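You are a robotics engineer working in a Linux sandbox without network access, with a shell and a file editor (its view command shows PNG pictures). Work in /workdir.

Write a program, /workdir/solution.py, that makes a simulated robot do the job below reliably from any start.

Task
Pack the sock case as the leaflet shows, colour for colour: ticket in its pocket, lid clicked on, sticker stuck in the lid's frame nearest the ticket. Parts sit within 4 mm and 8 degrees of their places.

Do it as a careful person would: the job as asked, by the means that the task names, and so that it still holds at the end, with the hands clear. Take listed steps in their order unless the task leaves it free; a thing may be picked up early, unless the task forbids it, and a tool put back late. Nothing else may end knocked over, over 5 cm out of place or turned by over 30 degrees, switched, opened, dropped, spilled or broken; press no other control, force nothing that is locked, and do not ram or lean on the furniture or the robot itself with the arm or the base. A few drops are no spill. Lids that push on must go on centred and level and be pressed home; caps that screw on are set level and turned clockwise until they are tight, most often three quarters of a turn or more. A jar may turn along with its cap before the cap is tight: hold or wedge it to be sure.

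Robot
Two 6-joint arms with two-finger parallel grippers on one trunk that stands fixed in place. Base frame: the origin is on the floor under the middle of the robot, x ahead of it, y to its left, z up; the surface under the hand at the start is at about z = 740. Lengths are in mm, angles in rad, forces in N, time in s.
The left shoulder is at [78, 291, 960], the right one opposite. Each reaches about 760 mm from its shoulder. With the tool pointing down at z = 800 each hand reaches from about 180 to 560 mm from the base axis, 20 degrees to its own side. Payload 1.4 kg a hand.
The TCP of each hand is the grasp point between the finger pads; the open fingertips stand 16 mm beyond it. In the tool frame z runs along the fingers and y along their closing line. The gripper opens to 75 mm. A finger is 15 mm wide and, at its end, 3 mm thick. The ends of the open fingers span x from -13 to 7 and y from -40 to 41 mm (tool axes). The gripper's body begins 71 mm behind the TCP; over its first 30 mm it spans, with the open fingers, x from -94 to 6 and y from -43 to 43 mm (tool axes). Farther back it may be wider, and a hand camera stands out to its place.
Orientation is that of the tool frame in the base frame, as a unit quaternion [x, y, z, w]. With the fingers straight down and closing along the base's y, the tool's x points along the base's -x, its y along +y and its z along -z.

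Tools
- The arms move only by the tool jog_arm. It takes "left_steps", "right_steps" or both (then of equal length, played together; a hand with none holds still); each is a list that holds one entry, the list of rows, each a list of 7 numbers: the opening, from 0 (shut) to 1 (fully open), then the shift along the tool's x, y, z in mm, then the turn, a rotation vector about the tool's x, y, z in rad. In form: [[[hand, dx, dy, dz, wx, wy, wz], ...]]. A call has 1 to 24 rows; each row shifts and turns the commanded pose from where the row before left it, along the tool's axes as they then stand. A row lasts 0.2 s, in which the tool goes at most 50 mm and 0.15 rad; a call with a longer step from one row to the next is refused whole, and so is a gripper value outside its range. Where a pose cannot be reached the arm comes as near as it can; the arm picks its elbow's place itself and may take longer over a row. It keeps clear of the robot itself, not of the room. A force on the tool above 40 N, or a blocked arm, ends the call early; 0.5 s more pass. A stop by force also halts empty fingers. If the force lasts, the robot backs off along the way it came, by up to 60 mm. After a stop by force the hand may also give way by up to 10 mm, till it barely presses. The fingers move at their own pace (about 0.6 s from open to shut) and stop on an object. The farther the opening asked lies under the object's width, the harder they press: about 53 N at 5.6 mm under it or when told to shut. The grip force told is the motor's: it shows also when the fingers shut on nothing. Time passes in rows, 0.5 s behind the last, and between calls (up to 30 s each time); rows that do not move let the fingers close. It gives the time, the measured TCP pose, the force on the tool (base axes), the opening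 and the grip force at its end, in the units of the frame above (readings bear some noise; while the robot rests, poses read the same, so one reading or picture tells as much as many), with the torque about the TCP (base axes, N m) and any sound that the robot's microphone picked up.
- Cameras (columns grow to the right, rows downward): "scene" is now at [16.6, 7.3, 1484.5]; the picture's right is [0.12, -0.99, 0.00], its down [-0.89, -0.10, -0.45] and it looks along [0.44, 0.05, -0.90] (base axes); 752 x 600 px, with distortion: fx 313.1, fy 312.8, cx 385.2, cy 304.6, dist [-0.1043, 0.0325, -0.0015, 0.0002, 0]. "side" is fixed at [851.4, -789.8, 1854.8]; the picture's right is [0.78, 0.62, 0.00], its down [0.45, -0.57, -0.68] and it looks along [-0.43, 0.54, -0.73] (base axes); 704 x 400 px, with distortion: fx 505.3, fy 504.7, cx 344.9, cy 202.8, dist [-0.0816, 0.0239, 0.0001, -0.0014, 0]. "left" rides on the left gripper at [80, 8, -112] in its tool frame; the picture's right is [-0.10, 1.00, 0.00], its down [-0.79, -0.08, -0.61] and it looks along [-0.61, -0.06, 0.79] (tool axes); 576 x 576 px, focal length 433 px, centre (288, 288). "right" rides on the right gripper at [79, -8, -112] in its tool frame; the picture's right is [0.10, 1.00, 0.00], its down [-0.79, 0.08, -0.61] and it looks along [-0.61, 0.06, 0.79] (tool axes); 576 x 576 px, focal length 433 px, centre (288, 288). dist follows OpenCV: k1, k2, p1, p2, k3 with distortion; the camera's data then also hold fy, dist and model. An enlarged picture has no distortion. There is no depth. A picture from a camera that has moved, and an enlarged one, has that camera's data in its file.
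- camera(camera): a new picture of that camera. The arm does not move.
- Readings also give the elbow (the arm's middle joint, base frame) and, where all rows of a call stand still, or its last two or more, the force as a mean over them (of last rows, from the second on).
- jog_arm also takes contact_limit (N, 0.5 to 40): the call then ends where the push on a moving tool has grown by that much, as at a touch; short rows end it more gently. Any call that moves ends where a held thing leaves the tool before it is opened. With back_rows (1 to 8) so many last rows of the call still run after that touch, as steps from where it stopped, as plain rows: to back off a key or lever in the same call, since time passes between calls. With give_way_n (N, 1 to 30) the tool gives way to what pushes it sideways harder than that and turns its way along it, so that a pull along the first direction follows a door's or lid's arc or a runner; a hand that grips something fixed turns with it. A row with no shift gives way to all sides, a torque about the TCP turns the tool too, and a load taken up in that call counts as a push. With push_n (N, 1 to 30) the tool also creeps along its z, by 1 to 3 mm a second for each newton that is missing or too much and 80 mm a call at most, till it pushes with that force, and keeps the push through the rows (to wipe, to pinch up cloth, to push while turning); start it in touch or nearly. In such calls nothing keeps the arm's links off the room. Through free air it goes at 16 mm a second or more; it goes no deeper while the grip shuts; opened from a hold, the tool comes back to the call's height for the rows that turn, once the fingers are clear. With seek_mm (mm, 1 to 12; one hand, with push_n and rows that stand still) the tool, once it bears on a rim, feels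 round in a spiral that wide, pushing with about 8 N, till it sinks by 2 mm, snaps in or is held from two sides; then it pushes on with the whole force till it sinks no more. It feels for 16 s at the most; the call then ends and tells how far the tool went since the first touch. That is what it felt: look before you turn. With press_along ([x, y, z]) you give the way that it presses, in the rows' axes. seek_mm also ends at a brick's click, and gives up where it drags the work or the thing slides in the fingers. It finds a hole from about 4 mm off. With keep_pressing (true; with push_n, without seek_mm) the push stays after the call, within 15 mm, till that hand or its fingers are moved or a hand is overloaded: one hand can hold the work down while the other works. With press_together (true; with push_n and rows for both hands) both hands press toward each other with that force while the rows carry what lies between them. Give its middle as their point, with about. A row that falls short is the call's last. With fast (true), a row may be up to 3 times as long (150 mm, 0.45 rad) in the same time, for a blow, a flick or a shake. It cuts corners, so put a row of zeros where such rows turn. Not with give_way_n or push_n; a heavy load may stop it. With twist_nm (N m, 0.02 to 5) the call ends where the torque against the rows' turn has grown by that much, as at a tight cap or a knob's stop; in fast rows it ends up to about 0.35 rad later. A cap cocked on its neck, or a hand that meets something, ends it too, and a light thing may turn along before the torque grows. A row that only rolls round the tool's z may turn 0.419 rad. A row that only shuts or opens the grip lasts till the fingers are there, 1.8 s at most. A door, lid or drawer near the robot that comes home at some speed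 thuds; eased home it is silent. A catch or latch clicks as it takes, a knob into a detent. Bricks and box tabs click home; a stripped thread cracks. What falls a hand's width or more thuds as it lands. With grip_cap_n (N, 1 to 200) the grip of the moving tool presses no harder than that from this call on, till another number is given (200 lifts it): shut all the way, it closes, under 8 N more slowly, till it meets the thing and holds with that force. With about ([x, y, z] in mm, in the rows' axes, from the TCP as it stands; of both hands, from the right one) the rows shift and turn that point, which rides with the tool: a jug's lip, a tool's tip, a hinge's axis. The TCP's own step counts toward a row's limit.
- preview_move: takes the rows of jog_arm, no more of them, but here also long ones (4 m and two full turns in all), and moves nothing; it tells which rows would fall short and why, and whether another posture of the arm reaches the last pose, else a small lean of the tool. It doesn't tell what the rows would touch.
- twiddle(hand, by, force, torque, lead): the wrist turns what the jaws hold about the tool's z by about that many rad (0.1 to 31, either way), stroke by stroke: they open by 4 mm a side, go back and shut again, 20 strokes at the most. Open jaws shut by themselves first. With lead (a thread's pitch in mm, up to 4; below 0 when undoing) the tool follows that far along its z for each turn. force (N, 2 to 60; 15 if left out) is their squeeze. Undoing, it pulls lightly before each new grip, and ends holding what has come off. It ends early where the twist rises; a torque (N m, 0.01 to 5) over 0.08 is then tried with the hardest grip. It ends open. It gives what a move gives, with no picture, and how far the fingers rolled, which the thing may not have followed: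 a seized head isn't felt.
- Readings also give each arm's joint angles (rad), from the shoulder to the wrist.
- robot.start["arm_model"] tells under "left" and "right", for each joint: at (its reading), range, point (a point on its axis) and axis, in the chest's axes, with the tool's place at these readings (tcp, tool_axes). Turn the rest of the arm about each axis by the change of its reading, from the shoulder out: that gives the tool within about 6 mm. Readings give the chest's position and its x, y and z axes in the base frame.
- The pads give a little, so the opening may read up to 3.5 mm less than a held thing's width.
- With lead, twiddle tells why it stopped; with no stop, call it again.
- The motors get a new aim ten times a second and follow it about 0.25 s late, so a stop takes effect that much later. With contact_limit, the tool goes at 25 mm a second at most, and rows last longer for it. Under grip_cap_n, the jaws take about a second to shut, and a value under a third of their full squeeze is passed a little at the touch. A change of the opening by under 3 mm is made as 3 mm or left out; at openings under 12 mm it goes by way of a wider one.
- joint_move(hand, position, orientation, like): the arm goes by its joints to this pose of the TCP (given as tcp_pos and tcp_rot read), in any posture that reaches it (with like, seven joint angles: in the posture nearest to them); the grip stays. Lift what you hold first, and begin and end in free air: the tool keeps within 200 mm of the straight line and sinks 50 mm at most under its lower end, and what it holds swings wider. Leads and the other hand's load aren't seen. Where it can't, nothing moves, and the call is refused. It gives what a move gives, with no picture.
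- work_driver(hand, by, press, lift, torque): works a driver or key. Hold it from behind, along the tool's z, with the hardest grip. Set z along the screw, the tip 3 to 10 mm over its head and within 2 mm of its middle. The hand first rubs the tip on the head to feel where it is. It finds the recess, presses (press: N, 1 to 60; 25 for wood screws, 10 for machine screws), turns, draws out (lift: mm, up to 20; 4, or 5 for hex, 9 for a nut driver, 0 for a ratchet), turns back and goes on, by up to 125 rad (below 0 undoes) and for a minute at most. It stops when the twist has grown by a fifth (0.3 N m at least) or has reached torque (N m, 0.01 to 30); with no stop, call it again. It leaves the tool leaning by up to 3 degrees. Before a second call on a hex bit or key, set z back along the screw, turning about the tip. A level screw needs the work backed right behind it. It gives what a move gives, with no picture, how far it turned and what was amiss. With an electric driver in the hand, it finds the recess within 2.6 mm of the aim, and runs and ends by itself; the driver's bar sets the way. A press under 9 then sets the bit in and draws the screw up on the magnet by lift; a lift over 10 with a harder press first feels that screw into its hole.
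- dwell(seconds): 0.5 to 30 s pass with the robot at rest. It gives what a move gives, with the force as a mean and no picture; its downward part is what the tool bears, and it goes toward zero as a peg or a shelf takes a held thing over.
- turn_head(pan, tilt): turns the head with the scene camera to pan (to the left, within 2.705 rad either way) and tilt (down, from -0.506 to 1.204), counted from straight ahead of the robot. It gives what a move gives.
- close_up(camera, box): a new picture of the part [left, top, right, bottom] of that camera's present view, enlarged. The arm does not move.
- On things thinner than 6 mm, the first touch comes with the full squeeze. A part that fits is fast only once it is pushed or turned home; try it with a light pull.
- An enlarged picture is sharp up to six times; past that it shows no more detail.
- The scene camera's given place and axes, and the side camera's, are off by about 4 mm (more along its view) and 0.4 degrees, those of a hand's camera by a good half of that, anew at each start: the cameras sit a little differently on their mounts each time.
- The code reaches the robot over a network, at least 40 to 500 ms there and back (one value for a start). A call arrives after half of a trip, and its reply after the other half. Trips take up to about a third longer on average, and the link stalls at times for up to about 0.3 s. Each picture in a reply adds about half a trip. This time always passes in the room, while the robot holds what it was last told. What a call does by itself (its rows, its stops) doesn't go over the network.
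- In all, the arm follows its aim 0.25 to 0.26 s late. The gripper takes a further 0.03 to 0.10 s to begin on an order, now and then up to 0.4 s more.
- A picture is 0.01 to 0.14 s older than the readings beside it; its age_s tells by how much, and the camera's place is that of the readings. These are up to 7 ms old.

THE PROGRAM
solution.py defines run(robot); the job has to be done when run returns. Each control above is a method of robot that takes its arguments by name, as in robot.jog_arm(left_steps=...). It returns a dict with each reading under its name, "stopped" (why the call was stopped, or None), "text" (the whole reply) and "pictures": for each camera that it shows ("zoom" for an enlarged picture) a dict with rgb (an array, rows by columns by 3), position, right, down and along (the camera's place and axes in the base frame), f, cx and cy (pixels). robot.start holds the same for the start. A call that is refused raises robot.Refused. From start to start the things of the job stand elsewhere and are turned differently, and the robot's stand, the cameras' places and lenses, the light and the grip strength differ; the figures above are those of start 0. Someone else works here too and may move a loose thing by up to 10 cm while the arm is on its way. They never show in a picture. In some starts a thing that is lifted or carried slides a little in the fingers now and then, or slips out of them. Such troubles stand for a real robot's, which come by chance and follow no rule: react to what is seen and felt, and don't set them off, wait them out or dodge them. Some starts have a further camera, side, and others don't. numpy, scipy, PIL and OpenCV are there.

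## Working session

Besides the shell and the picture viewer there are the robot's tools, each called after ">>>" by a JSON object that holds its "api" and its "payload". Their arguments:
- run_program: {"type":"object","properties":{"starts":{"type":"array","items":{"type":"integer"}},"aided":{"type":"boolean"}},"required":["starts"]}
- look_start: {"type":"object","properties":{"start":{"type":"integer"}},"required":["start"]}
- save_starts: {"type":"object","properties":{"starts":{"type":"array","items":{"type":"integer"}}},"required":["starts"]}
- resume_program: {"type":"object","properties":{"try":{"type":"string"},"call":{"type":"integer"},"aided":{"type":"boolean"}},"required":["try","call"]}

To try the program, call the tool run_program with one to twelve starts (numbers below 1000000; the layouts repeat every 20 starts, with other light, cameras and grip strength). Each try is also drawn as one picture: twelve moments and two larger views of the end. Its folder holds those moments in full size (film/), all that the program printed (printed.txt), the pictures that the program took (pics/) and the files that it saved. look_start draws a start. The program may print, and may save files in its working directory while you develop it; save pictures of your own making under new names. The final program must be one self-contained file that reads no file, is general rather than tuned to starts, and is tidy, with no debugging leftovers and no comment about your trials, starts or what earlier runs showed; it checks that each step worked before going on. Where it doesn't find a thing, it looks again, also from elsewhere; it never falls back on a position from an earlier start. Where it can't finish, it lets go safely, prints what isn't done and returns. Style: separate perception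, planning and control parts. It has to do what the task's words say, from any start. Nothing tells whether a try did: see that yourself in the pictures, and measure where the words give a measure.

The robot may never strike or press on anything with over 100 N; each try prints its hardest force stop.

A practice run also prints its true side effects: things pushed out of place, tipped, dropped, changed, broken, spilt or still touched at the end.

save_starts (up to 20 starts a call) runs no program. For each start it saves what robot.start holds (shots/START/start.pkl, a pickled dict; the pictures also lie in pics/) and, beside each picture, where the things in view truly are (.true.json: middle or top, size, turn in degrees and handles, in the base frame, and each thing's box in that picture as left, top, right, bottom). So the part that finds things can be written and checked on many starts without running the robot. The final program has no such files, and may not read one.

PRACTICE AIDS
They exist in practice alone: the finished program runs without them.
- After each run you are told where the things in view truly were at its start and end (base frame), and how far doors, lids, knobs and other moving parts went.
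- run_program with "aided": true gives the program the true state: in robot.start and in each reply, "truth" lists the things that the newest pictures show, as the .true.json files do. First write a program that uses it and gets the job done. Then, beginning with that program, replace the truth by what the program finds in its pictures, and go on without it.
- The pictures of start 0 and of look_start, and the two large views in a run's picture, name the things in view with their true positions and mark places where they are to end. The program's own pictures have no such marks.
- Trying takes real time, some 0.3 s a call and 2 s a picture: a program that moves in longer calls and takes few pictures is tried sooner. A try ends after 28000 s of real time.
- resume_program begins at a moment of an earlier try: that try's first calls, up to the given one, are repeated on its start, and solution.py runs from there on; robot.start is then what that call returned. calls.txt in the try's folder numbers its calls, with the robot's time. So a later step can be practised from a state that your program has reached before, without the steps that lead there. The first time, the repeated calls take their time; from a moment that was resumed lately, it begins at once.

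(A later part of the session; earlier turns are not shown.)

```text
truly, at the start (base frame, mm): long divider middle [296.0, -210.0, 774.0], turned -90.0 degrees; long divider middle [271.0, -210.0, 774.0], turned -90.0 degrees; short divider middle [246.0, -210.0, 774.0], turned -90.0 degrees; short divider middle [221.0, -210.0, 774.0], turned -90.0 degrees; short divider middle [196.0, -210.0, 774.0], turned -90.0 degrees; pink ticket middle [171.0, -210.0, 786.0], turned -90.0 degrees; teal rolled face cloth middle [193.0, 313.0, 782.0], turned 155.0 degrees; white rolled face cloth middle [253.0, 195.0, 782.0], turned -2.0 degrees; white rolled face cloth middle [469.0, 528.0, 782.0], turned 94.0 degrees; teal rolled face cloth middle [270.0, 428.0, 782.0], turned 51.0 degrees; red sock roll middle [365.0, 346.0, 782.0], turned 98.0 degrees; yellow sock roll middle [460.0, 428.0, 782.0], turned 145.0 degrees; red sock roll middle [365.0, 510.0, 782.0], turned -168.0 degrees; yellow sock roll middle [365.0, 428.0, 782.0], turned -121.0 degrees; black sock roll middle [512.0, 262.0, 782.0], turned -163.0 degrees; black sock roll middle [352.0, 262.0, 782.0], turned -33.0 degrees
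truly, at the end (base frame, mm): long divider middle [440.0, 95.0, 798.0], turned -90.0 degrees; long divider middle [298.0, -209.0, 774.0], turned -90.0 degrees; short divider middle [273.0, -211.0, 774.0], turned -90.0 degrees; short divider middle [248.0, -211.0, 774.0], turned -90.0 degrees; short divider middle [223.0, -210.0, 774.0], turned -90.0 degrees; pink ticket middle [198.0, -210.0, 786.0], turned -90.0 degrees; teal rolled face cloth middle [193.0, 313.0, 782.0], turned 155.0 degrees; white rolled face cloth middle [253.0, 195.0, 782.0], turned -2.0 degrees; white rolled face cloth middle [469.0, 528.0, 782.0], turned 94.0 degrees; teal rolled face cloth middle [270.0, 428.0, 782.0], turned 51.0 degrees; red sock roll middle [365.0, 346.0, 782.0], turned 98.0 degrees; yellow sock roll middle [460.0, 428.0, 782.0], turned 145.0 degrees; red sock roll middle [365.0, 510.0, 782.0], turned -168.0 degrees; yellow sock roll middle [365.0, 428.0, 782.0], turned -121.0 degrees; black sock roll middle [512.0, 262.0, 782.0], turned -163.0 degrees; black sock roll middle [352.0, 262.0, 782.0], turned -33.0 degrees
                                                                                                                                                                                                                                                                                                                                                                                                                                                                                                                                                                                                                                                                                                                                                                                                                                                                                                                                                                                                                                                                                                                                                                                                                                                                                                              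                                                                                                                                                                                                                                                                                                                                                                                                                                           the things found and within reach: the rack hasn't slid all the way
the things found and within reach: the rack hasn't slid all the way
the things found and within reach: the rack hasn't slid all the way
the things found and within reach: the rack hasn't slid all the way
the things found and within reach: the rack hasn't slid all the way
the things found and within reach: the rack hasn't slid all the way
the things found and within reach: the rack hasn't slid all the way
the long divider in its place: the fingers missed the long divider
the long divider in its place: the fingers missed the long divider
the long divider in its place: the fingers missed the long divider
the long divider in its place: the fingers missed the long divider
the long divider in its place: the fingers missed the long divider

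start 55: the program ran to its end; ended at 2162 s after 1047 calls; force stops 0; side effects: case sticker is still touched; picture: runs/032_start55/film.png
truly, at the start (base frame, mm): long divider middle [296.0, -410.0, 774.0], turned -90.0 degrees; long divider middle [271.0, -410.0, 774.0], turned -90.0 degrees; short divider middle [246.0, -410.0, 774.0], turned -90.0 degrees; short divider middle [221.0, -410.0, 774.0], turned -90.0 degrees; short divider middle [196.0, -410.0, 774.0], turned -90.0 degrees; pink ticket middle [171.0, -410.0, 786.0], turned -90.0 degrees; teal rolled face cloth middle [296.0, 139.0, 782.0], turned -91.0 degrees; white rolled face cloth middle [369.0, 56.0, 782.0], turned -176.0 degrees; white rolled face cloth middle [460.0, 282.0, 782.0], turned 73.0 degrees; teal rolled face cloth middle [211.0, 220.0, 782.0], turned 64.0 degrees; red sock roll middle [472.0, 70.0, 782.0], turned -6.0 degrees; yellow sock roll middle [288.0, 235.0, 782.0], turned 78.0 degrees; red sock roll middle [365.0, 310.0, 782.0], turned -168.0 degrees; yellow sock roll middle [261.0, 318.0, 782.0], turned 40.0 degrees; black sock roll middle [453.0, 199.0, 782.0], turned 109.0 degrees; black sock roll middle [220.0, -19.0, 782.0], turned 102.0 degrees
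truly, at the end (base frame, mm): long divider middle [437.0, -109.0, 774.0], turned 90.0 degrees; long divider middle [378.0, -109.0, 774.0], turned 90.0 degrees; short divider middle [408.0, -52.0, 774.0], turned 0.0 degrees; short divider middle [407.0, -109.0, 774.0], turned -1.0 degrees; short divider middle [407.0, -167.0, 774.0], turned 0.0 degrees; pink ticket middle [302.0, -108.0, 786.0], turned -90.0 degrees; teal rolled face cloth middle [466.0, -22.0, 786.0], turned -108.0 degrees; white rolled face cloth middle [466.0, -140.0, 786.0], turned 152.0 degrees; white rolled face cloth middle [463.0, -81.0, 786.0], turned 11.0 degrees; teal rolled face cloth middle [464.0, -197.0, 786.0], turned -26.0 degrees; red sock roll middle [407.0, -22.0, 786.0], turned -6.0 degrees; yellow sock roll middle [407.0, -79.0, 786.0], turned 49.0 degrees; red sock roll middle [406.0, -136.0, 786.0], turned 133.0 degrees; yellow sock roll middle [406.0, -196.0, 786.0], turned -93.0 degrees; black sock roll middle [349.0, -21.0, 786.0], turned 93.0 degrees; black sock roll middle [348.0, -81.0, 786.0], turned 130.0 degrees
                                                                                                                                                                                                                                                                                                                                                                                                                                                                                                                                                                                                                                                                                                                                                                                                                                                                                                                                                                                                                                                                                                                                                                                                                                                                                                                  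                                                                                                                                                                                                                                                                                                                                                                                                                                                                                                                                                                                                                                                                                                                                                        the things found and within reach: the rack hasn't slid all the way
the things found and within reach: the rack hasn't slid all the way
the things found and within reach: the rack hasn't slid all the way
the things found and within reach: the rack hasn't slid all the way
the things found and within reach: the rack hasn't slid all the way
the things found and within reach: the rack hasn't slid all the way
a teal roll in its cell: the right arm can't reach there
Not done: the sticker stuck in its frame

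start 22: the program ran to its end; ended at 1603 s after 836 calls; force stops 0; side effects: none; picture: runs/032_start22/film.png
truly, at the start (base frame, mm): long divider middle [346.0, -410.0, 774.0], turned -90.0 degrees; long divider middle [321.0, -410.0, 774.0], turned -90.0 degrees; short divider middle [296.0, -410.0, 774.0], turned -90.0 degrees; short divider middle [271.0, -410.0, 774.0], turned -90.0 degrees; short divider middle [246.0, -410.0, 774.0], turned -90.0 degrees; pink ticket middle [221.0, -410.0, 786.0], turned -90.0 degrees; teal rolled face cloth middle [242.0, 66.0, 782.0], turned -14.0 degrees; white rolled face cloth middle [550.0, 169.0, 782.0], turned 164.0 degrees; white rolled face cloth middle [538.0, 313.0, 782.0], turned -82.0 degrees; teal rolled face cloth middle [258.0, 192.0, 782.0], turned 178.0 degrees; red sock roll middle [271.0, -3.0, 782.0], turned 92.0 degrees; yellow sock roll middle [492.0, 238.0, 782.0], turned -78.0 degrees; red sock roll middle [443.0, 317.0, 782.0], turned -113.0 degrees; yellow sock roll middle [415.0, 228.0, 782.0], turned -121.0 degrees; black sock roll middle [510.0, 64.0, 782.0], turned -74.0 degrees; black sock roll middle [338.0, 132.0, 782.0], turned 162.0 degrees
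truly, at the end (base frame, mm): long divider middle [487.0, -108.0, 774.0], turned 90.0 degrees; long divider middle [429.0, -108.0, 774.0], turned 90.0 degrees; short divider middle [458.0, -50.0, 774.0], turned 1.0 degrees; short divider middle [457.0, -108.0, 774.0], turned 1.0 degrees; short divider middle [458.0, -167.0, 774.0], turned 0.0 degrees; pink ticket middle [352.0, -108.0, 786.0], turned -90.0 degrees; teal rolled face cloth middle [516.0, -21.0, 786.0], turned 44.0 degrees; white rolled face cloth middle [516.0, -139.0, 786.0], turned 90.0 degrees; white rolled face cloth middle [515.0, -79.0, 786.0], turned -140.0 degrees; teal rolled face cloth middle [515.0, -196.0, 786.0], turned 161.0 degrees; red sock roll middle [458.0, -23.0, 786.0], turned 63.0 degrees; yellow sock roll middle [455.0, -195.0, 786.0], turned -107.0 degrees; red sock roll middle [456.0, -136.0, 786.0], turned -142.0 degrees; yellow sock roll middle [456.0, -77.0, 786.0], turned -165.0 degrees; black sock roll middle [397.0, -78.0, 786.0], turned -103.0 degrees; black sock roll middle [398.0, -21.0, 786.0], turned 163.0 degrees
                                                                                                                                                                                                                                                                                                                                                                                                                                                                                                                                                                                                                                                                                                                                                                                                                                                                                                                                                                                                                                                                                                                                                                                                                                                                                                              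                                                                                                                                                                                                                                                                                                                                                                                                                                                                                                                                                                                                                                                                                                                                                                                                                                                                                                                                                                                                                                                                                                                                            the short divider in its place: the right arm didn't get where it was sent
the ticket in its place: the ticket doesn't go into its pocket

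start 24: the program ran to its end; ended at 1537 s after 688 calls; force stops 0; side effects: none; picture: runs/032_start24/film.png
truly, at the start (base frame, mm): long divider middle [346.0, -260.0, 774.0], turned -90.0 degrees; long divider middle [321.0, -260.0, 774.0], turned -90.0 degrees; short divider middle [296.0, -260.0, 774.0], turned -90.0 degrees; short divider middle [271.0, -260.0, 774.0], turned -90.0 degrees; short divider middle [246.0, -260.0, 774.0], turned -90.0 degrees; pink ticket middle [221.0, -260.0, 786.0], turned -90.0 degrees; teal rolled face cloth middle [341.0, 275.0, 782.0], turned -176.0 degrees; white rolled face cloth middle [463.0, 470.0, 782.0], turned 145.0 degrees; white rolled face cloth middle [535.0, 458.0, 782.0], turned -4.0 degrees; teal rolled face cloth middle [284.0, 364.0, 782.0], turned -159.0 degrees; red sock roll middle [415.0, 296.0, 782.0], turned 98.0 degrees; yellow sock roll middle [256.0, 278.0, 782.0], turned -78.0 degrees; red sock roll middle [362.0, 462.0, 782.0], turned 52.0 degrees; yellow sock roll middle [429.0, 368.0, 782.0], turned -179.0 degrees; black sock roll middle [510.0, 214.0, 782.0], turned -74.0 degrees; black sock roll middle [284.0, 163.0, 782.0], turned 60.0 degrees
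truly, at the end (base frame, mm): long divider middle [485.0, 38.0, 774.0], turned -91.0 degrees; long divider middle [427.0, 38.0, 774.0], turned -91.0 degrees; short divider middle [456.0, 97.0, 774.0], turned 179.0 degrees; short divider middle [456.0, 39.0, 774.0], turned 179.0 degrees; short divider middle [456.0, -20.0, 774.0], turned 180.0 degrees; pink ticket middle [349.0, 38.0, 786.0], turned -91.0 degrees; teal rolled face cloth middle [513.0, -49.0, 786.0], turned 141.0 degrees; white rolled face cloth middle [515.0, 10.0, 786.0], turned 21.0 degrees; white rolled face cloth middle [512.0, 66.0, 786.0], turned -80.0 degrees; teal rolled face cloth middle [515.0, 125.0, 786.0], turned 170.0 degrees; red sock roll middle [457.0, 124.0, 786.0], turned 67.0 degrees; yellow sock roll middle [454.0, -49.0, 786.0], turned -47.0 degrees; red sock roll middle [456.0, 9.0, 786.0], turned -24.0 degrees; yellow sock roll middle [454.0, 67.0, 786.0], turned 31.0 degrees; black sock roll middle [396.0, 67.0, 786.0], turned 165.0 degrees; black sock roll middle [399.0, 126.0, 786.0], turned 57.0 degrees
                                                                                                                                                                                                                                                                                                                                                                                                                                                                                                                                                                                                                                                                                                                                                                                                                                                                                                                                                                                                                                                                                                                                                                                                                                                                                                                                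                                                                                                                                                                                                                                                                                                                                                                                                                                                                                                                                                                                                                                                                                                                                                                                                                                                                                                                                                                                                                                                                                                                                                                    a white roll in its cell: the left hand's camera doesn't show the white roll where it should be

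start 26: the program ran to its end; ended at 1802 s after 893 calls; force stops 0; side effects: none; picture: runs/032_start26/film.png
truly, at the start (base frame, mm): long divider middle [346.0, -360.0, 774.0], turned -90.0 degrees; long divider middle [321.0, -360.0, 774.0], turned -90.0 degrees; short divider middle [296.0, -360.0, 774.0], turned -90.0 degrees; short divider middle [271.0, -360.0, 774.0], turned -90.0 degrees; short divider middle [246.0, -360.0, 774.0], turned -90.0 degrees; pink ticket middle [221.0, -360.0, 786.0], turned -90.0 degrees; teal rolled face cloth middle [320.0, 196.0, 782.0], turned -90.0 degrees; white rolled face cloth middle [425.0, 269.0, 782.0], turned -106.0 degrees; white rolled face cloth middle [510.0, 360.0, 782.0], turned 4.0 degrees; teal rolled face cloth middle [241.0, 220.0, 782.0], turned 16.0 degrees; red sock roll middle [243.0, 139.0, 782.0], turned 165.0 degrees; yellow sock roll middle [319.0, 267.0, 782.0], turned 131.0 degrees; red sock roll middle [415.0, 360.0, 782.0], turned -168.0 degrees; yellow sock roll middle [243.0, 295.0, 782.0], turned -171.0 degrees; black sock roll middle [543.0, 111.0, 782.0], turned 157.0 degrees; black sock roll middle [271.0, 29.0, 782.0], turned -46.0 degrees
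truly, at the end (base frame, mm): long divider middle [485.0, -59.0, 774.0], turned 90.0 degrees; long divider middle [428.0, -59.0, 774.0], turned 90.0 degrees; short divider middle [457.0, -1.0, 774.0], turned 0.0 degrees; short divider middle [457.0, -59.0, 774.0], turned 0.0 degrees; short divider middle [456.0, -118.0, 774.0], turned -1.0 degrees; pink ticket middle [350.0, -61.0, 786.0], turned -90.0 degrees; teal rolled face cloth middle [515.0, 28.0, 786.0], turned -79.0 degrees; white rolled face cloth middle [514.0, -30.0, 786.0], turned -168.0 degrees; white rolled face cloth middle [514.0, -89.0, 786.0], turned -57.0 degrees; teal rolled face cloth middle [514.0, -145.0, 786.0], turned -49.0 degrees; red sock roll middle [457.0, 28.0, 786.0], turned -180.0 degrees; yellow sock roll middle [456.0, -29.0, 786.0], turned 103.0 degrees; red sock roll middle [457.0, -88.0, 786.0], turned 119.0 degrees; yellow sock roll middle [458.0, -147.0, 786.0], turned 114.0 degrees; black sock roll middle [397.0, -30.0, 786.0], turned 125.0 degrees; black sock roll middle [398.0, 29.0, 786.0], turned -16.0 degrees

start 33: the program ran to its end; ended at 1799 s after 972 calls; force stops 0; side effects: none; picture: runs/032_start33/film.png
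truly, at the start (base frame, mm): long divider middle [446.0, -210.0, 774.0], turned -90.0 degrees; long divider middle [421.0, -210.0, 774.0], turned -90.0 degrees; short divider middle [396.0, -210.0, 774.0], turned -90.0 degrees; short divider middle [371.0, -210.0, 774.0], turned -90.0 degrees; short divider middle [346.0, -210.0, 774.0], turned -90.0 degrees; pink ticket middle [321.0, -210.0, 786.0], turned -90.0 degrees; teal rolled face cloth middle [523.0, 259.0, 782.0], turned 162.0 degrees; white rolled face cloth middle [527.0, 427.0, 782.0], turned -124.0 degrees; white rolled face cloth middle [521.0, 500.0, 782.0], turned 96.0 degrees; teal rolled face cloth middle [342.0, 436.0, 782.0], turned -94.0 degrees; red sock roll middle [433.0, 526.0, 782.0], turned -124.0 degrees; yellow sock roll middle [624.0, 430.0, 782.0], turned -42.0 degrees; red sock roll middle [340.0, 321.0, 782.0], turned 88.0 degrees; yellow sock roll middle [446.0, 283.0, 782.0], turned -81.0 degrees; black sock roll middle [610.0, 264.0, 782.0], turned -74.0 degrees; black sock roll middle [359.0, 185.0, 782.0], turned 120.0 degrees
truly, at the end (base frame, mm): long divider middle [556.0, 57.0, 774.0], turned -97.0 degrees; long divider middle [498.0, 64.0, 774.0], turned -97.0 degrees; short divider middle [534.0, 117.0, 774.0], turned -7.0 degrees; short divider middle [527.0, 60.0, 774.0], turned 173.0 degrees; short divider middle [520.0, 3.0, 774.0], turned 173.0 degrees; pink ticket middle [421.0, 72.0, 786.0], turned -97.0 degrees; teal rolled face cloth middle [573.0, -33.0, 786.0], turned 101.0 degrees; white rolled face cloth middle [580.0, 25.0, 786.0], turned -156.0 degrees; white rolled face cloth middle [587.0, 81.0, 786.0], turned 106.0 degrees; teal rolled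 face cloth middle [594.0, 140.0, 786.0], turned -138.0 degrees; red sock roll middle [537.0, 147.0, 786.0], turned -165.0 degrees; yellow sock roll middle [515.0, -25.0, 786.0], turned -117.0 degrees; red sock roll middle [521.0, 32.0, 786.0], turned 88.0 degrees; yellow sock roll middle [529.0, 89.0, 786.0], turned -60.0 degrees; black sock roll middle [471.0, 97.0, 786.0], turned -44.0 degrees; black sock roll middle [479.0, 155.0, 786.0], turned 122.0 degrees
                                                                                                                                                                                                                                                                                                                                                                                                                                                                                                                                                                                                                                                                                                                                                                                                                                                                                                                                                                                                                                                                                                                                                                                                                                                                                                                                                                                                                                                                                                                                                                                                                                                                                                                                                                                                                                                                                                                                                                                                            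                                                                                                                                                                                                                                                                                                             a white roll in its cell: the left hand's camera doesn't show the white roll where it should be
a white roll in its cell: the fingers missed the white roll
a yellow roll in its cell: the left arm was stopped: stopped in row 7 (left hand): the held thing left the too
```

```bash
cd /workdir; free -m; nproc; for r in 57 41; do tail -c 600 runs/032_start$r/printed.txt; cat runs/032_start$r/calls.txt | cut -c1-120 | tail -4; done; for r in 49 56 58 59 51 55 22 24 26 33; do echo $r $(tail -1 runs/032_start$r/printed.txt | cut -c1-100); done
```

```text
               total        used        free      shared  buff/cache   available
Mem:            3984         314        3727          13         133        3670
Swap:              0           0           0
2
== 0 the things found and within reach 0.0
2 5.4 s joint_move
3 9.7 s jog_arm
4 10.5 s joint_move
5 10.6 s close_up
== 0 the things found and within reach 0.0
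  find case [558.7  92.8 756.7   0.4  -0.4   0.3] 0.9
  find rack [ 393.6 -207.8  749.     0.     0.     0.3] 0.85
  find lid [ 574.  -216.9  749.     0.     0.     0.3] 1.0
9 15.6 s close_up
10 16.2 s close_up
11 16.8 s close_up
12 17.3 s close_up
49
56 a yellow roll stood up: the left arm was stopped: stopped in row 10 (left hand): the held thing left
58 a white roll stood up: no hand can move the lying white roll
59
51 the long divider in its place: the fingers missed the long divider
55 Not done: the sticker stuck in its frame
22 the ticket in its place: the ticket doesn't go into its pocket
24
26
33 a yellow roll in its cell: the left arm was stopped: stopped in row 7 (left hand): the held thing le
```

```bash
cd /workdir && ls && wc -l src/*.py && for s in 49 56 59 22 24 26 33 51 55 58; do echo "== $s"; grep -a -E "packed|Not done" runs/032_start$s/printed.txt 2>/dev/null || ls -d */032_start$s; done
```

```text
__pycache__
dev
pics
runs
shots
solution.py
src
start0
view
    93 src/a_geometry.py
    71 src/b_kinematics.py
   263 src/c_view.py
   179 src/d_shapes.py
   222 src/e_rolls.py
    57 src/f_calibration.py
   243 src/g_planning.py
   304 src/h_control.py
   297 src/j_bench.py
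   154 src/k_job.py
   206 src/l_cards.py
   203 src/m_rolls.py
   194 src/n_lid.py
    68 src/o_run.py
  2554 total
== 49
The case is packed.
== 56
The case is packed.
== 59
The case is packed.
== 22
The case is packed.
== 24
The case is packed.
== 26
The case is packed.
== 33
The case is packed.
== 51
Not done: the long divider in its place; the long divider in its place; the short divider in its place; the short divider in its place; the short divider in its place; the rolls in the middle of their cells; the ticket in its place; the lid clicked on; the sticker stuck in its frame
== 55
Not done: the sticker stuck in its frame
Not done: the sticker stuck in its frame
== 58
Not done: the rolls in the middle of their cells; the ticket in its place; the lid clicked on; the sticker stuck in its frame
```

```bash
cd /workdir && cat dev/log.sh && cat src/a_geometry.py src/b_kinematics.py src/c_view.py
```

```text
#!/bin/bash
# log.sh RUN [first step [last step]]
f=$(ls -d /workdir/runs/$1* | head -1); [ -d /workdir/runs/$1 ] && f=/workdir/runs/$1
awk -v a=${2:-0} -v b=${3:-99} '/^== /{n=$2} n>=a && n<=b' $f/printed.txt | grep -v "^        " | sed 's/  */ /g; s/np.float64//g; s/array//g; s/\[ /[/g; s/ \]/]/g' | cut -c1-170
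"""Packs the sock case as its leaflet shows: dividers, rolls, ticket, lid and sticker.

Lengths are in mm and poses are 4 x 4 matrices in the base frame. The file has four parts:
geometry, perception, planning and control; the steps of the job come last.
"""
import itertools

import cv2
import numpy as np
from scipy import ndimage
from scipy.optimize import least_squares
from scipy.signal import fftconvolve
from scipy.spatial.transform import Rotation

# =============================================================================================
# Geometry
# =============================================================================================

X, Y, Z = np.eye(3)
DEG = np.pi / 180


def rot(vector):
    return Rotation.from_rotvec(np.asarray(vector, float)).as_matrix()


def rotvec(R):
    return Rotation.from_matrix(R).as_rotvec()


def skew(v):
    return np.array([[0, -v[2], v[1]], [v[2], 0, -v[0]], [-v[1], v[0], 0]])


def pose(R=None, p=None):
    T = np.eye(4)
    if R is not None:
        T[:3, :3] = R
    if p is not None:
        T[:3, 3] = p
    return T


def shift(x=0.0, y=0.0, z=0.0):
    return pose(p=(x, y, z))


def turn(vector):
    return pose(rot(vector))


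def level(x, y, z, yaw=0.0):
    return pose(rot(Z * yaw), (x, y, z))


def inverse(T):
    return pose(T[:3, :3].T, -T[:3, :3].T @ T[:3, 3])


def apply(T, points):
    return np.asarray(points, float) @ T[:3, :3].T + T[:3, 3]


def heading(T):
    return np.arctan2(T[1, 0], T[0, 0])


def difference(A, B):
    """The twist (shift, turn about A's origin, in base axes) that takes pose A to pose B."""
    return np.r_[B[:3, 3] - A[:3, 3], rotvec(B[:3, :3] @ A[:3, :3].T)]


def displaced(T, twist):
    return pose(rot(twist[3:]) @ T[:3, :3], T[:3, 3] + twist[:3])


def carry(offset):
    """Matrix that restates a twist about a point as a twist about that point plus offset."""
    M = np.eye(6)
    M[:3, 3:] = -skew(offset)
    return M


def orthonormal(R):
    u, _, v = np.linalg.svd(R)
    return u @ v


def tool(yaw=0.0, pitch=0.0, roll=0.0):
    """Fingers down, pointing away from the camera's side by pitch; yaw 0 has the camera at -x."""
    return turn(Z * yaw) @ pose(np.diag([-1.0, 1.0, -1.0])) @ turn(-Y * pitch) @ turn(X * roll)


class Kinematics:
    """Closed-form model of an arm, in the right arm's sense of joint angles; it takes arrays too."""

    SHOULDER, UPPER, WRIST = 20.0, 264.2, 74.1
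    FOREARM = np.array([-60.2, 0.0, 244.9])
    HAND = np.array([44.1, 0.0, 166.4])
    BEND = np.arctan2(-FOREARM[0], FOREARM[2])

    def __init__(self, model):
        self.base = np.array([60.0, np.sign(model["point"][0][1]) * 300.0, 960.0])
        self.limits = np.array(model["range"])[[0, 1, 3, 4, 5, 6]] - np.c_[[0, 0, 0, 0, 1, 0]] * np.pi / 2
        if self.base[1] > 0:
            self.limits[[0, 4, 5]] = -self.limits[[0, 4, 5], ::-1]
        self.limits[2, 0] = self.BEND + 0.27

    def links(self, q):
        offsets = (self.base, X * self.SHOULDER, Z * self.UPPER, self.FOREARM, Z * self.WRIST, 0 * Z)
        planes = ((0, 1), (2, 0), (2, 0), (2, 0), (1, 2), (0, 1))
        T, frames = np.eye(4), []
        for offset, (i, j), angle in zip(offsets, planes, np.moveaxis(q, -1, 0)):
            step = np.tile(pose(p=offset), angle.shape + (1, 1))
            step[..., i, i] = step[..., j, j] = np.cos(angle)
            step[..., j, i], step[..., i, j] = np.sin(angle), -np.sin(angle)
            T = T @ step
            frames.append(T)
        return frames

    def forward(self, q):
        return self.links(q)[-1] @ pose(p=self.HAND)

    def jacobian(self, q, point=(0, 0, 0)):
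        """Twist of the tool, about a point of the tool, for each joint."""
        frames = self.links(q)
        at = frames[-1] @ np.r_[self.HAND + point, 1]
        axes = np.stack([T[..., :3, k] for T, k in zip(frames, (2, 1, 1, 1, 0, 2))], -1)
        levers = np.stack([at[..., :3] - T[..., :3, 3] for T in frames], -1)
        return np.concatenate([np.cross(axes, levers, axis=-2), axes], -2)

    def solve(self, T):
        """Joint angles for a pose; out of reach the elbow lies straight."""
        R = T[..., :3, :3]
        wrist = T[..., :3, 3] - R @ self.HAND - self.base
        swing = np.arctan2(wrist[..., 1], wrist[..., 0])
        c, s = np.cos(swing)[..., None], np.sin(swing)[..., None]
        outward, sideways = c * R[..., 0, :] + s * R[..., 1, :], c * R[..., 1, :] - s * R[..., 0, :]
        lean = np.arctan2(outward[..., 2], R[..., 2, 2]) % (2 * np.pi)
        r = np.hypot(wrist[..., 0], wrist[..., 1]) - self.SHOULDER - self.WRIST * np.sin(lean)
        h = wrist[..., 2] - self.WRIST * np.cos(lean)
        a, b = self.UPPER, np.linalg.norm(self.FOREARM)
        fold = np.arccos(np.clip((r * r + h * h - a * a - b * b) / (2 * a * b), -1, 1))
        shoulder = np.arctan2(r, h) - np.arctan2(b * np.sin(fold), a + b * np.cos(fold))
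        elbow = fold + self.BEND
        return np.stack([swing, shoulder, elbow, lean - shoulder - elbow,
                         np.arcsin(np.clip(-sideways[..., 2], -1, 1)),
                         np.arctan2(sideways[..., 0], sideways[..., 1])], -1)

    def readings(self, q):
        """Joint angles as the robot gives them."""
        q = q * ((-1, 1, 1, 1, -1, -1) if self.base[1] > 0 else 1)
        return [*q[:2].tolist(), 0.0, *(q[2:] + (0, 0, np.pi / 2, 0)).tolist()]

    def spare_reach(self, q):
        """How much farther the wrist can go from the shoulder."""
        length = self.UPPER + np.linalg.norm(self.FOREARM)
        return length * (np.cos((self.limits[2, 0] - self.BEND) / 2) - np.cos((q[..., 2] - self.BEND) / 2))

    def room(self, q):
        """The least distance of any joint from its limits."""
        return np.minimum(q - self.limits[:, 0], self.limits[:, 1] - q).min(-1)


# =============================================================================================
# Perception: pictures and edge fitting
# =============================================================================================


class View:
    """A picture with its camera's pose and its white; the mask marks what is known to be covered."""

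    def __init__(self, picture, white=None):
        self.rgb, self.white = np.asarray(picture["rgb"]), white
        axes = np.array([picture["right"], picture["down"], picture["along"]], float).T
        self.reported = pose(orthonormal(axes), picture["position"])
        self.T = self.reported
        self.f = np.array([picture["f"], picture.get("fy", picture["f"])], float)
        self.centre = np.array([picture["cx"], picture["cy"]], float)
        self.k = np.array(picture.get("dist", np.zeros(5)), float)
        self.size = np.array(self.rgb.shape[1::-1])
        self.mask = np.zeros(self.rgb.shape[:2], np.uint8)
        self._maps = {}

    @property
    def eye(self):
        return self.T[:3, 3]

    def project(self, points):
        local = (np.asarray(points) - self.eye) @ self.T[:3, :3]
        n = local[..., :2] / np.maximum(local[..., 2:], 1.0)
        if self.k.any():
            r2 = np.minimum((n * n).sum(-1, keepdims=True), 3.0)
            n = n * (1 + self.k[0] * r2 + self.k[1] * r2 * r2)
        return n * self.f + self.centre

    def shows(self, uv, margin=3):
        inside = ((uv > margin) & (uv < self.size - margin)).all(-1)
        pixel = np.clip(uv, 0, self.size - 1).astype(int)
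        return inside & (self.mask[pixel[..., 1], pixel[..., 0]] == 0)

    def cover(self, points, grow=5):
        """Masks the convex body that these points span."""
        hull = cv2.convexHull(np.clip(self.project(points), -2e4, 2e4).astype(np.int32))
        cv2.fillConvexPoly(self.mask, hull, 1)
        cv2.polylines(self.mask, [hull], True, 1, max(1, 2 * grow))

    def feature(self, kind):
        if kind not in self._maps:
            self._maps[kind] = kind(cv2.GaussianBlur(self.rgb.astype(np.float32), (0, 0), 0.6))
        return self._maps[kind]

    def sample(self, image, points):
        return read_pixels(image, self.project(points))


def read_pixels(image, uv):
    grid = (uv - 0.5).astype(np.float32).reshape(-1, uv.shape[-2], 2)
    values = cv2.remap(image, grid, None, cv2.INTER_LINEAR, borderMode=cv2.BORDER_REPLICATE)
    return values.reshape(uv.shape[:-1] + image.shape[2:])


def whiteness(rgb):
    return np.log(rgb.min(-1) + 8)


def paper(rgb):
    """Whiteness without the thin dark lines of print."""
    return ndimage.grey_closing(whiteness(rgb), 15)


def brightness(rgb):
    return np.log(rgb.mean(-1) + 8)


def warmth(rgb):
    return np.log((rgb[..., 0] + 15) / (rgb[..., 2] + 15))


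def tan(rgb):
    return np.log(rgb[..., 0] + 8) + 0.5 * warmth(rgb)


def blueness(rgb):
    return -warmth(rgb)


def edge(a, b, falling, step=4.0, trim=0.0):
    """Samples (point, direction, way in which the feature falls) along a straight edge."""
    a, b = np.asarray(a, float), np.asarray(b, float)
    length = np.linalg.norm(b - a)
    count = max(2, int((length - 2 * trim) / step) + 1)
    along = np.linspace(trim, length - trim, count)[:, None]
    direction = (b - a) / length
    return np.hstack([a + along * direction, np.tile(np.r_[direction, falling], (count, 1))])


def project_edges(view, edges, T):
    """Base points, pixels and pixel normals (toward the falling side) of edge samples."""
    points = apply(T, edges[:, :3])
    uv = view.project(points)
    tangent = view.project(points + edges[:, 3:6] @ T[:3, :3].T) - uv
    falling = view.project(points + edges[:, 6:9] @ T[:3, :3].T) - uv
    normal = np.c_[-tangent[:, 1], tangent[:, 0]]
    normal /= np.linalg.norm(normal, axis=1, keepdims=True) + 1e-9
    return points, uv, normal * np.where((normal * falling).sum(1) < 0, -1, 1)[:, None]


def edge_offsets(image, uv, normal, reach, contrast):
    """How far along each normal the nearest clear fall of the image lies (NaN for none)."""
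    steps = np.arange(-reach - 2, reach + 2.5)
    across = uv[:, None] + steps[None, :, None] * normal[:, None]
    tangent = normal[:, None, ::-1] * [-1, 1]
    profile = sum(read_pixels(image, across + k * tangent) for k in (-2, 0, 2)) / 3
    fall = profile[:, :-2] - profile[:, 2:]
    middle, steps = fall[:, 1:-1], steps[2:-2]
    peak = (middle >= fall[:, :-2]) & (middle > fall[:, 2:]) & (middle > contrast)
    score = np.where(peak, np.sqrt(np.abs(middle)) * (1 - 0.6 * (steps / reach) ** 2), 0)
    best, row = score.argmax(1), np.arange(len(uv))
    a, b, c = fall[row, best], fall[row, best + 1], fall[row, best + 2]
    offset = steps[best] + 0.5 * (a - c) / np.minimum(a - 2 * b + c, -1e-6)
    return np.where(score.max(1) > 0, offset, np.nan)


class Shape:
    """A thing's visible edges as a function of the eye's place in the thing's frame."""

    def __init__(self, edges, feature, contrast=0.05):
        self.edges, self.feature, self.contrast = edges, feature, contrast

    def seen_from(self, view, T):
        return self.edges(apply(inverse(T), view.eye))


class Fit:
    """A fitted pose and its twist covariance, with how many of the edges in view agree."""

    def __init__(self, T, cov, count, total, surprise):
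        self.T, self.cov, self.count = T, cov, count
        self.share = count / max(total, 1)
        self.score = count - (total - count) / 2 - surprise


def refine(views, shape, T0, root, x=None, reaches=(8, 5, 3, 2, 2), noise=1.0):
    """Fits the pose displaced(T0, root @ x), x standard normal, to the edges in the views."""
    x = np.zeros(root.shape[1]) if x is None else x.copy()
    for reach in reaches:
        T = displaced(T0, root @ x)
        rows, offsets = [], []
        for view in views:
            points, uv, normal = project_edges(view, shape.seen_from(view, T), T)
            shown = view.shows(uv)
            if not shown.any():
                continue
            points, uv, normal = points[shown], uv[shown], normal[shown]
            slope = np.stack([((view.project(points + 0.1 * axis) - uv) * normal).sum(1) * 10
                              for axis in np.eye(3)], 1)
            rows.append(np.hstack([slope, np.cross(points - T[:3, 3], slope)]) @ root)
            offsets.append(edge_offsets(view.feature(shape.feature), uv, normal, reach,
                                        shape.contrast))
        if not rows:
            return Fit(T, root @ root.T, 0, 0, np.inf)
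        offsets = np.concatenate(offsets)
        found = np.isfinite(offsets)
        J, r = np.vstack(rows)[found], offsets[found]
        step = np.zeros_like(x)
        for scale in np.geomspace(reach, max(0.5, reach / 6), 6):
            weight = 1 / (1 + ((r - J @ step) / scale) ** 2) ** 2 / noise ** 2
            information = J.T @ (J * weight[:, None]) + np.eye(len(x))
            step = np.linalg.solve(information, J.T @ (weight * r) - x)
        x += step
    count = int((np.abs(r - J @ step) < 1).sum())
    cov = root @ np.linalg.solve(information, root.T)
    return Fit(displaced(T0, root @ x), cov, count, len(offsets), x @ x)


def edge_distances(view, shape, bins=12):
    """For each direction of fall, every pixel's distance from an edge that falls that way."""
    key = (shape.feature, shape.contrast)
    if key not in view._maps:
        image = view.feature(shape.feature)
        dx, dy = (cv2.Sobel(image, cv2.CV_32F, *order) / 4 for order in ((1, 0), (0, 1)))
        gain = 200 / shape.contrast
        ridge = cv2.Canny(*(np.clip(d * gain, -3e4, 3e4).astype(np.int16) for d in (dx, dy)),
                          300, 500, L2gradient=True) > 0
        way = np.arctan2(-dy, -dx)
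        view._maps[key] = np.stack([cv2.distanceTransform(
            (~(ridge & (np.cos(way - 2 * np.pi * k / bins) > np.cos(1.5 * np.pi / bins)))
             ).astype(np.uint8), cv2.DIST_L2, 3) for k in range(bins)])
    return view._maps[key]


def search(view, shape, T0, root, draws=6000, keep=4, first=14.0):
    """Annealed random search for the x (as in refine) whose edges lie nearest the picture's."""
    rng = np.random.default_rng(0)
    distances = edge_distances(view, shape)
    edges = shape.seen_from(view, T0)
    edges = edges[np.linspace(0, len(edges) - 1, min(len(edges), 110)).astype(int)]
    points, uv, normal = project_edges(view, edges, T0)
    ways = edges[:, 3:6] @ T0[:3, :3].T
    tangent = view.project(points + ways) - uv
    ways *= np.sign(tangent[:, 0] * normal[:, 1] - tangent[:, 1] * normal[:, 0])[:, None]

    def cost(xs, limit):
        twists = xs @ root.T
        turns = Rotation.from_rotvec(twists[:, 3:]).as_matrix().transpose(0, 2, 1)
        moved = (points - T0[:3, 3]) @ turns + (T0[:3, 3] + twists[:, None, :3])
        at = view.project(moved)
        way = view.project(moved + ways @ turns) - at
        angle = np.arctan2(way[..., 0], -way[..., 1]) / (2 * np.pi) * len(distances)
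        pixel = np.clip(at, 0, view.size - 1).astype(int)
        gap = distances[np.round(angle).astype(int) % len(distances), pixel[..., 1], pixel[..., 0]]
        miss = np.where(view.shows(at), np.minimum(gap / limit, 1), 0.6)
        return miss.mean(1) + 0.002 * (xs * xs).sum(1)

    xs = rng.normal(size=(draws, root.shape[1]))
    slope = np.stack([(view.project(apply(displaced(T0, 0.01 * column), edges[:, :3])) - uv)
                      .ravel() * 100 for column in root.T], 1) / np.sqrt(len(edges))
    stiffness = slope.T @ slope
    for limit in np.geomspace(first, 3, 6):
        order = np.argsort(cost(xs, limit))
        seeds = distinct(xs[order[:600]], stiffness, limit / 2, 40)
        cov = np.linalg.inv(stiffness / (limit / 3) ** 2 + 4 * np.eye(len(stiffness)))
        noise = rng.normal(size=(len(seeds), 50, len(cov))) @ np.linalg.cholesky(cov).T
        noise[:, 0] = 0
        xs = (seeds[:, None] + noise).reshape(-1, len(cov))
    return distinct(xs[np.argsort(cost(xs, 3))[:600]], stiffness, 4, keep)


def distinct(xs, metric, apart, count):
    """The first few of xs that lie more than apart from each other."""
    chosen = []
    while len(xs) and len(chosen) < count:
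        chosen.append(xs[0])
        gap = xs - xs[0]
        xs = xs[((gap @ metric) * gap).sum(1) > apart ** 2]
    return np.array(chosen)


def locate(view, shape, T0, root, **options):
    """Searches for a shape round a pose and returns the best refined fit."""
    fits = [refine([view], shape, T0, root, x, reaches=(6, 4, 3, 2, 2))
            for x in search(view, shape, T0, root, **options)]
    return max(fits, key=lambda fit: fit.score)


def spread(x=0.0, y=0.0, z=0.0, roll=0.0, pitch=0.0, yaw=0.0, axes=None):
    """Square root of a twist covariance, from deviations in mm and degrees along some axes."""
    sigma = np.array([x, y, z, roll * DEG, pitch * DEG, yaw * DEG])
    root = np.diag(sigma)[:, sigma > 0]
    return root if axes is None else np.kron(np.eye(2), axes[:3, :3]) @ root


def sighted(view, T, root, point, seen, noise=0.6):
    """A pose and the root of its covariance, once a point of it is known to lie on the ray to seen."""
    across = skew((seen - view.eye) / np.linalg.norm(seen - view.eye)) / noise
    slope = across @ carry(point - T[:3, 3])[:3] @ root
    cov = np.linalg.inv(slope.T @ slope + np.eye(root.shape[1]))
    return displaced(T, root @ cov @ slope.T @ across @ (seen - point)), root @ np.linalg.cholesky(cov)


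def combined(*roots):
    """Square root of the sum of some covariances."""
    u, sigma, _ = np.linalg.svd(np.hstack(roots), full_matrices=False)
    return u * sigma
```

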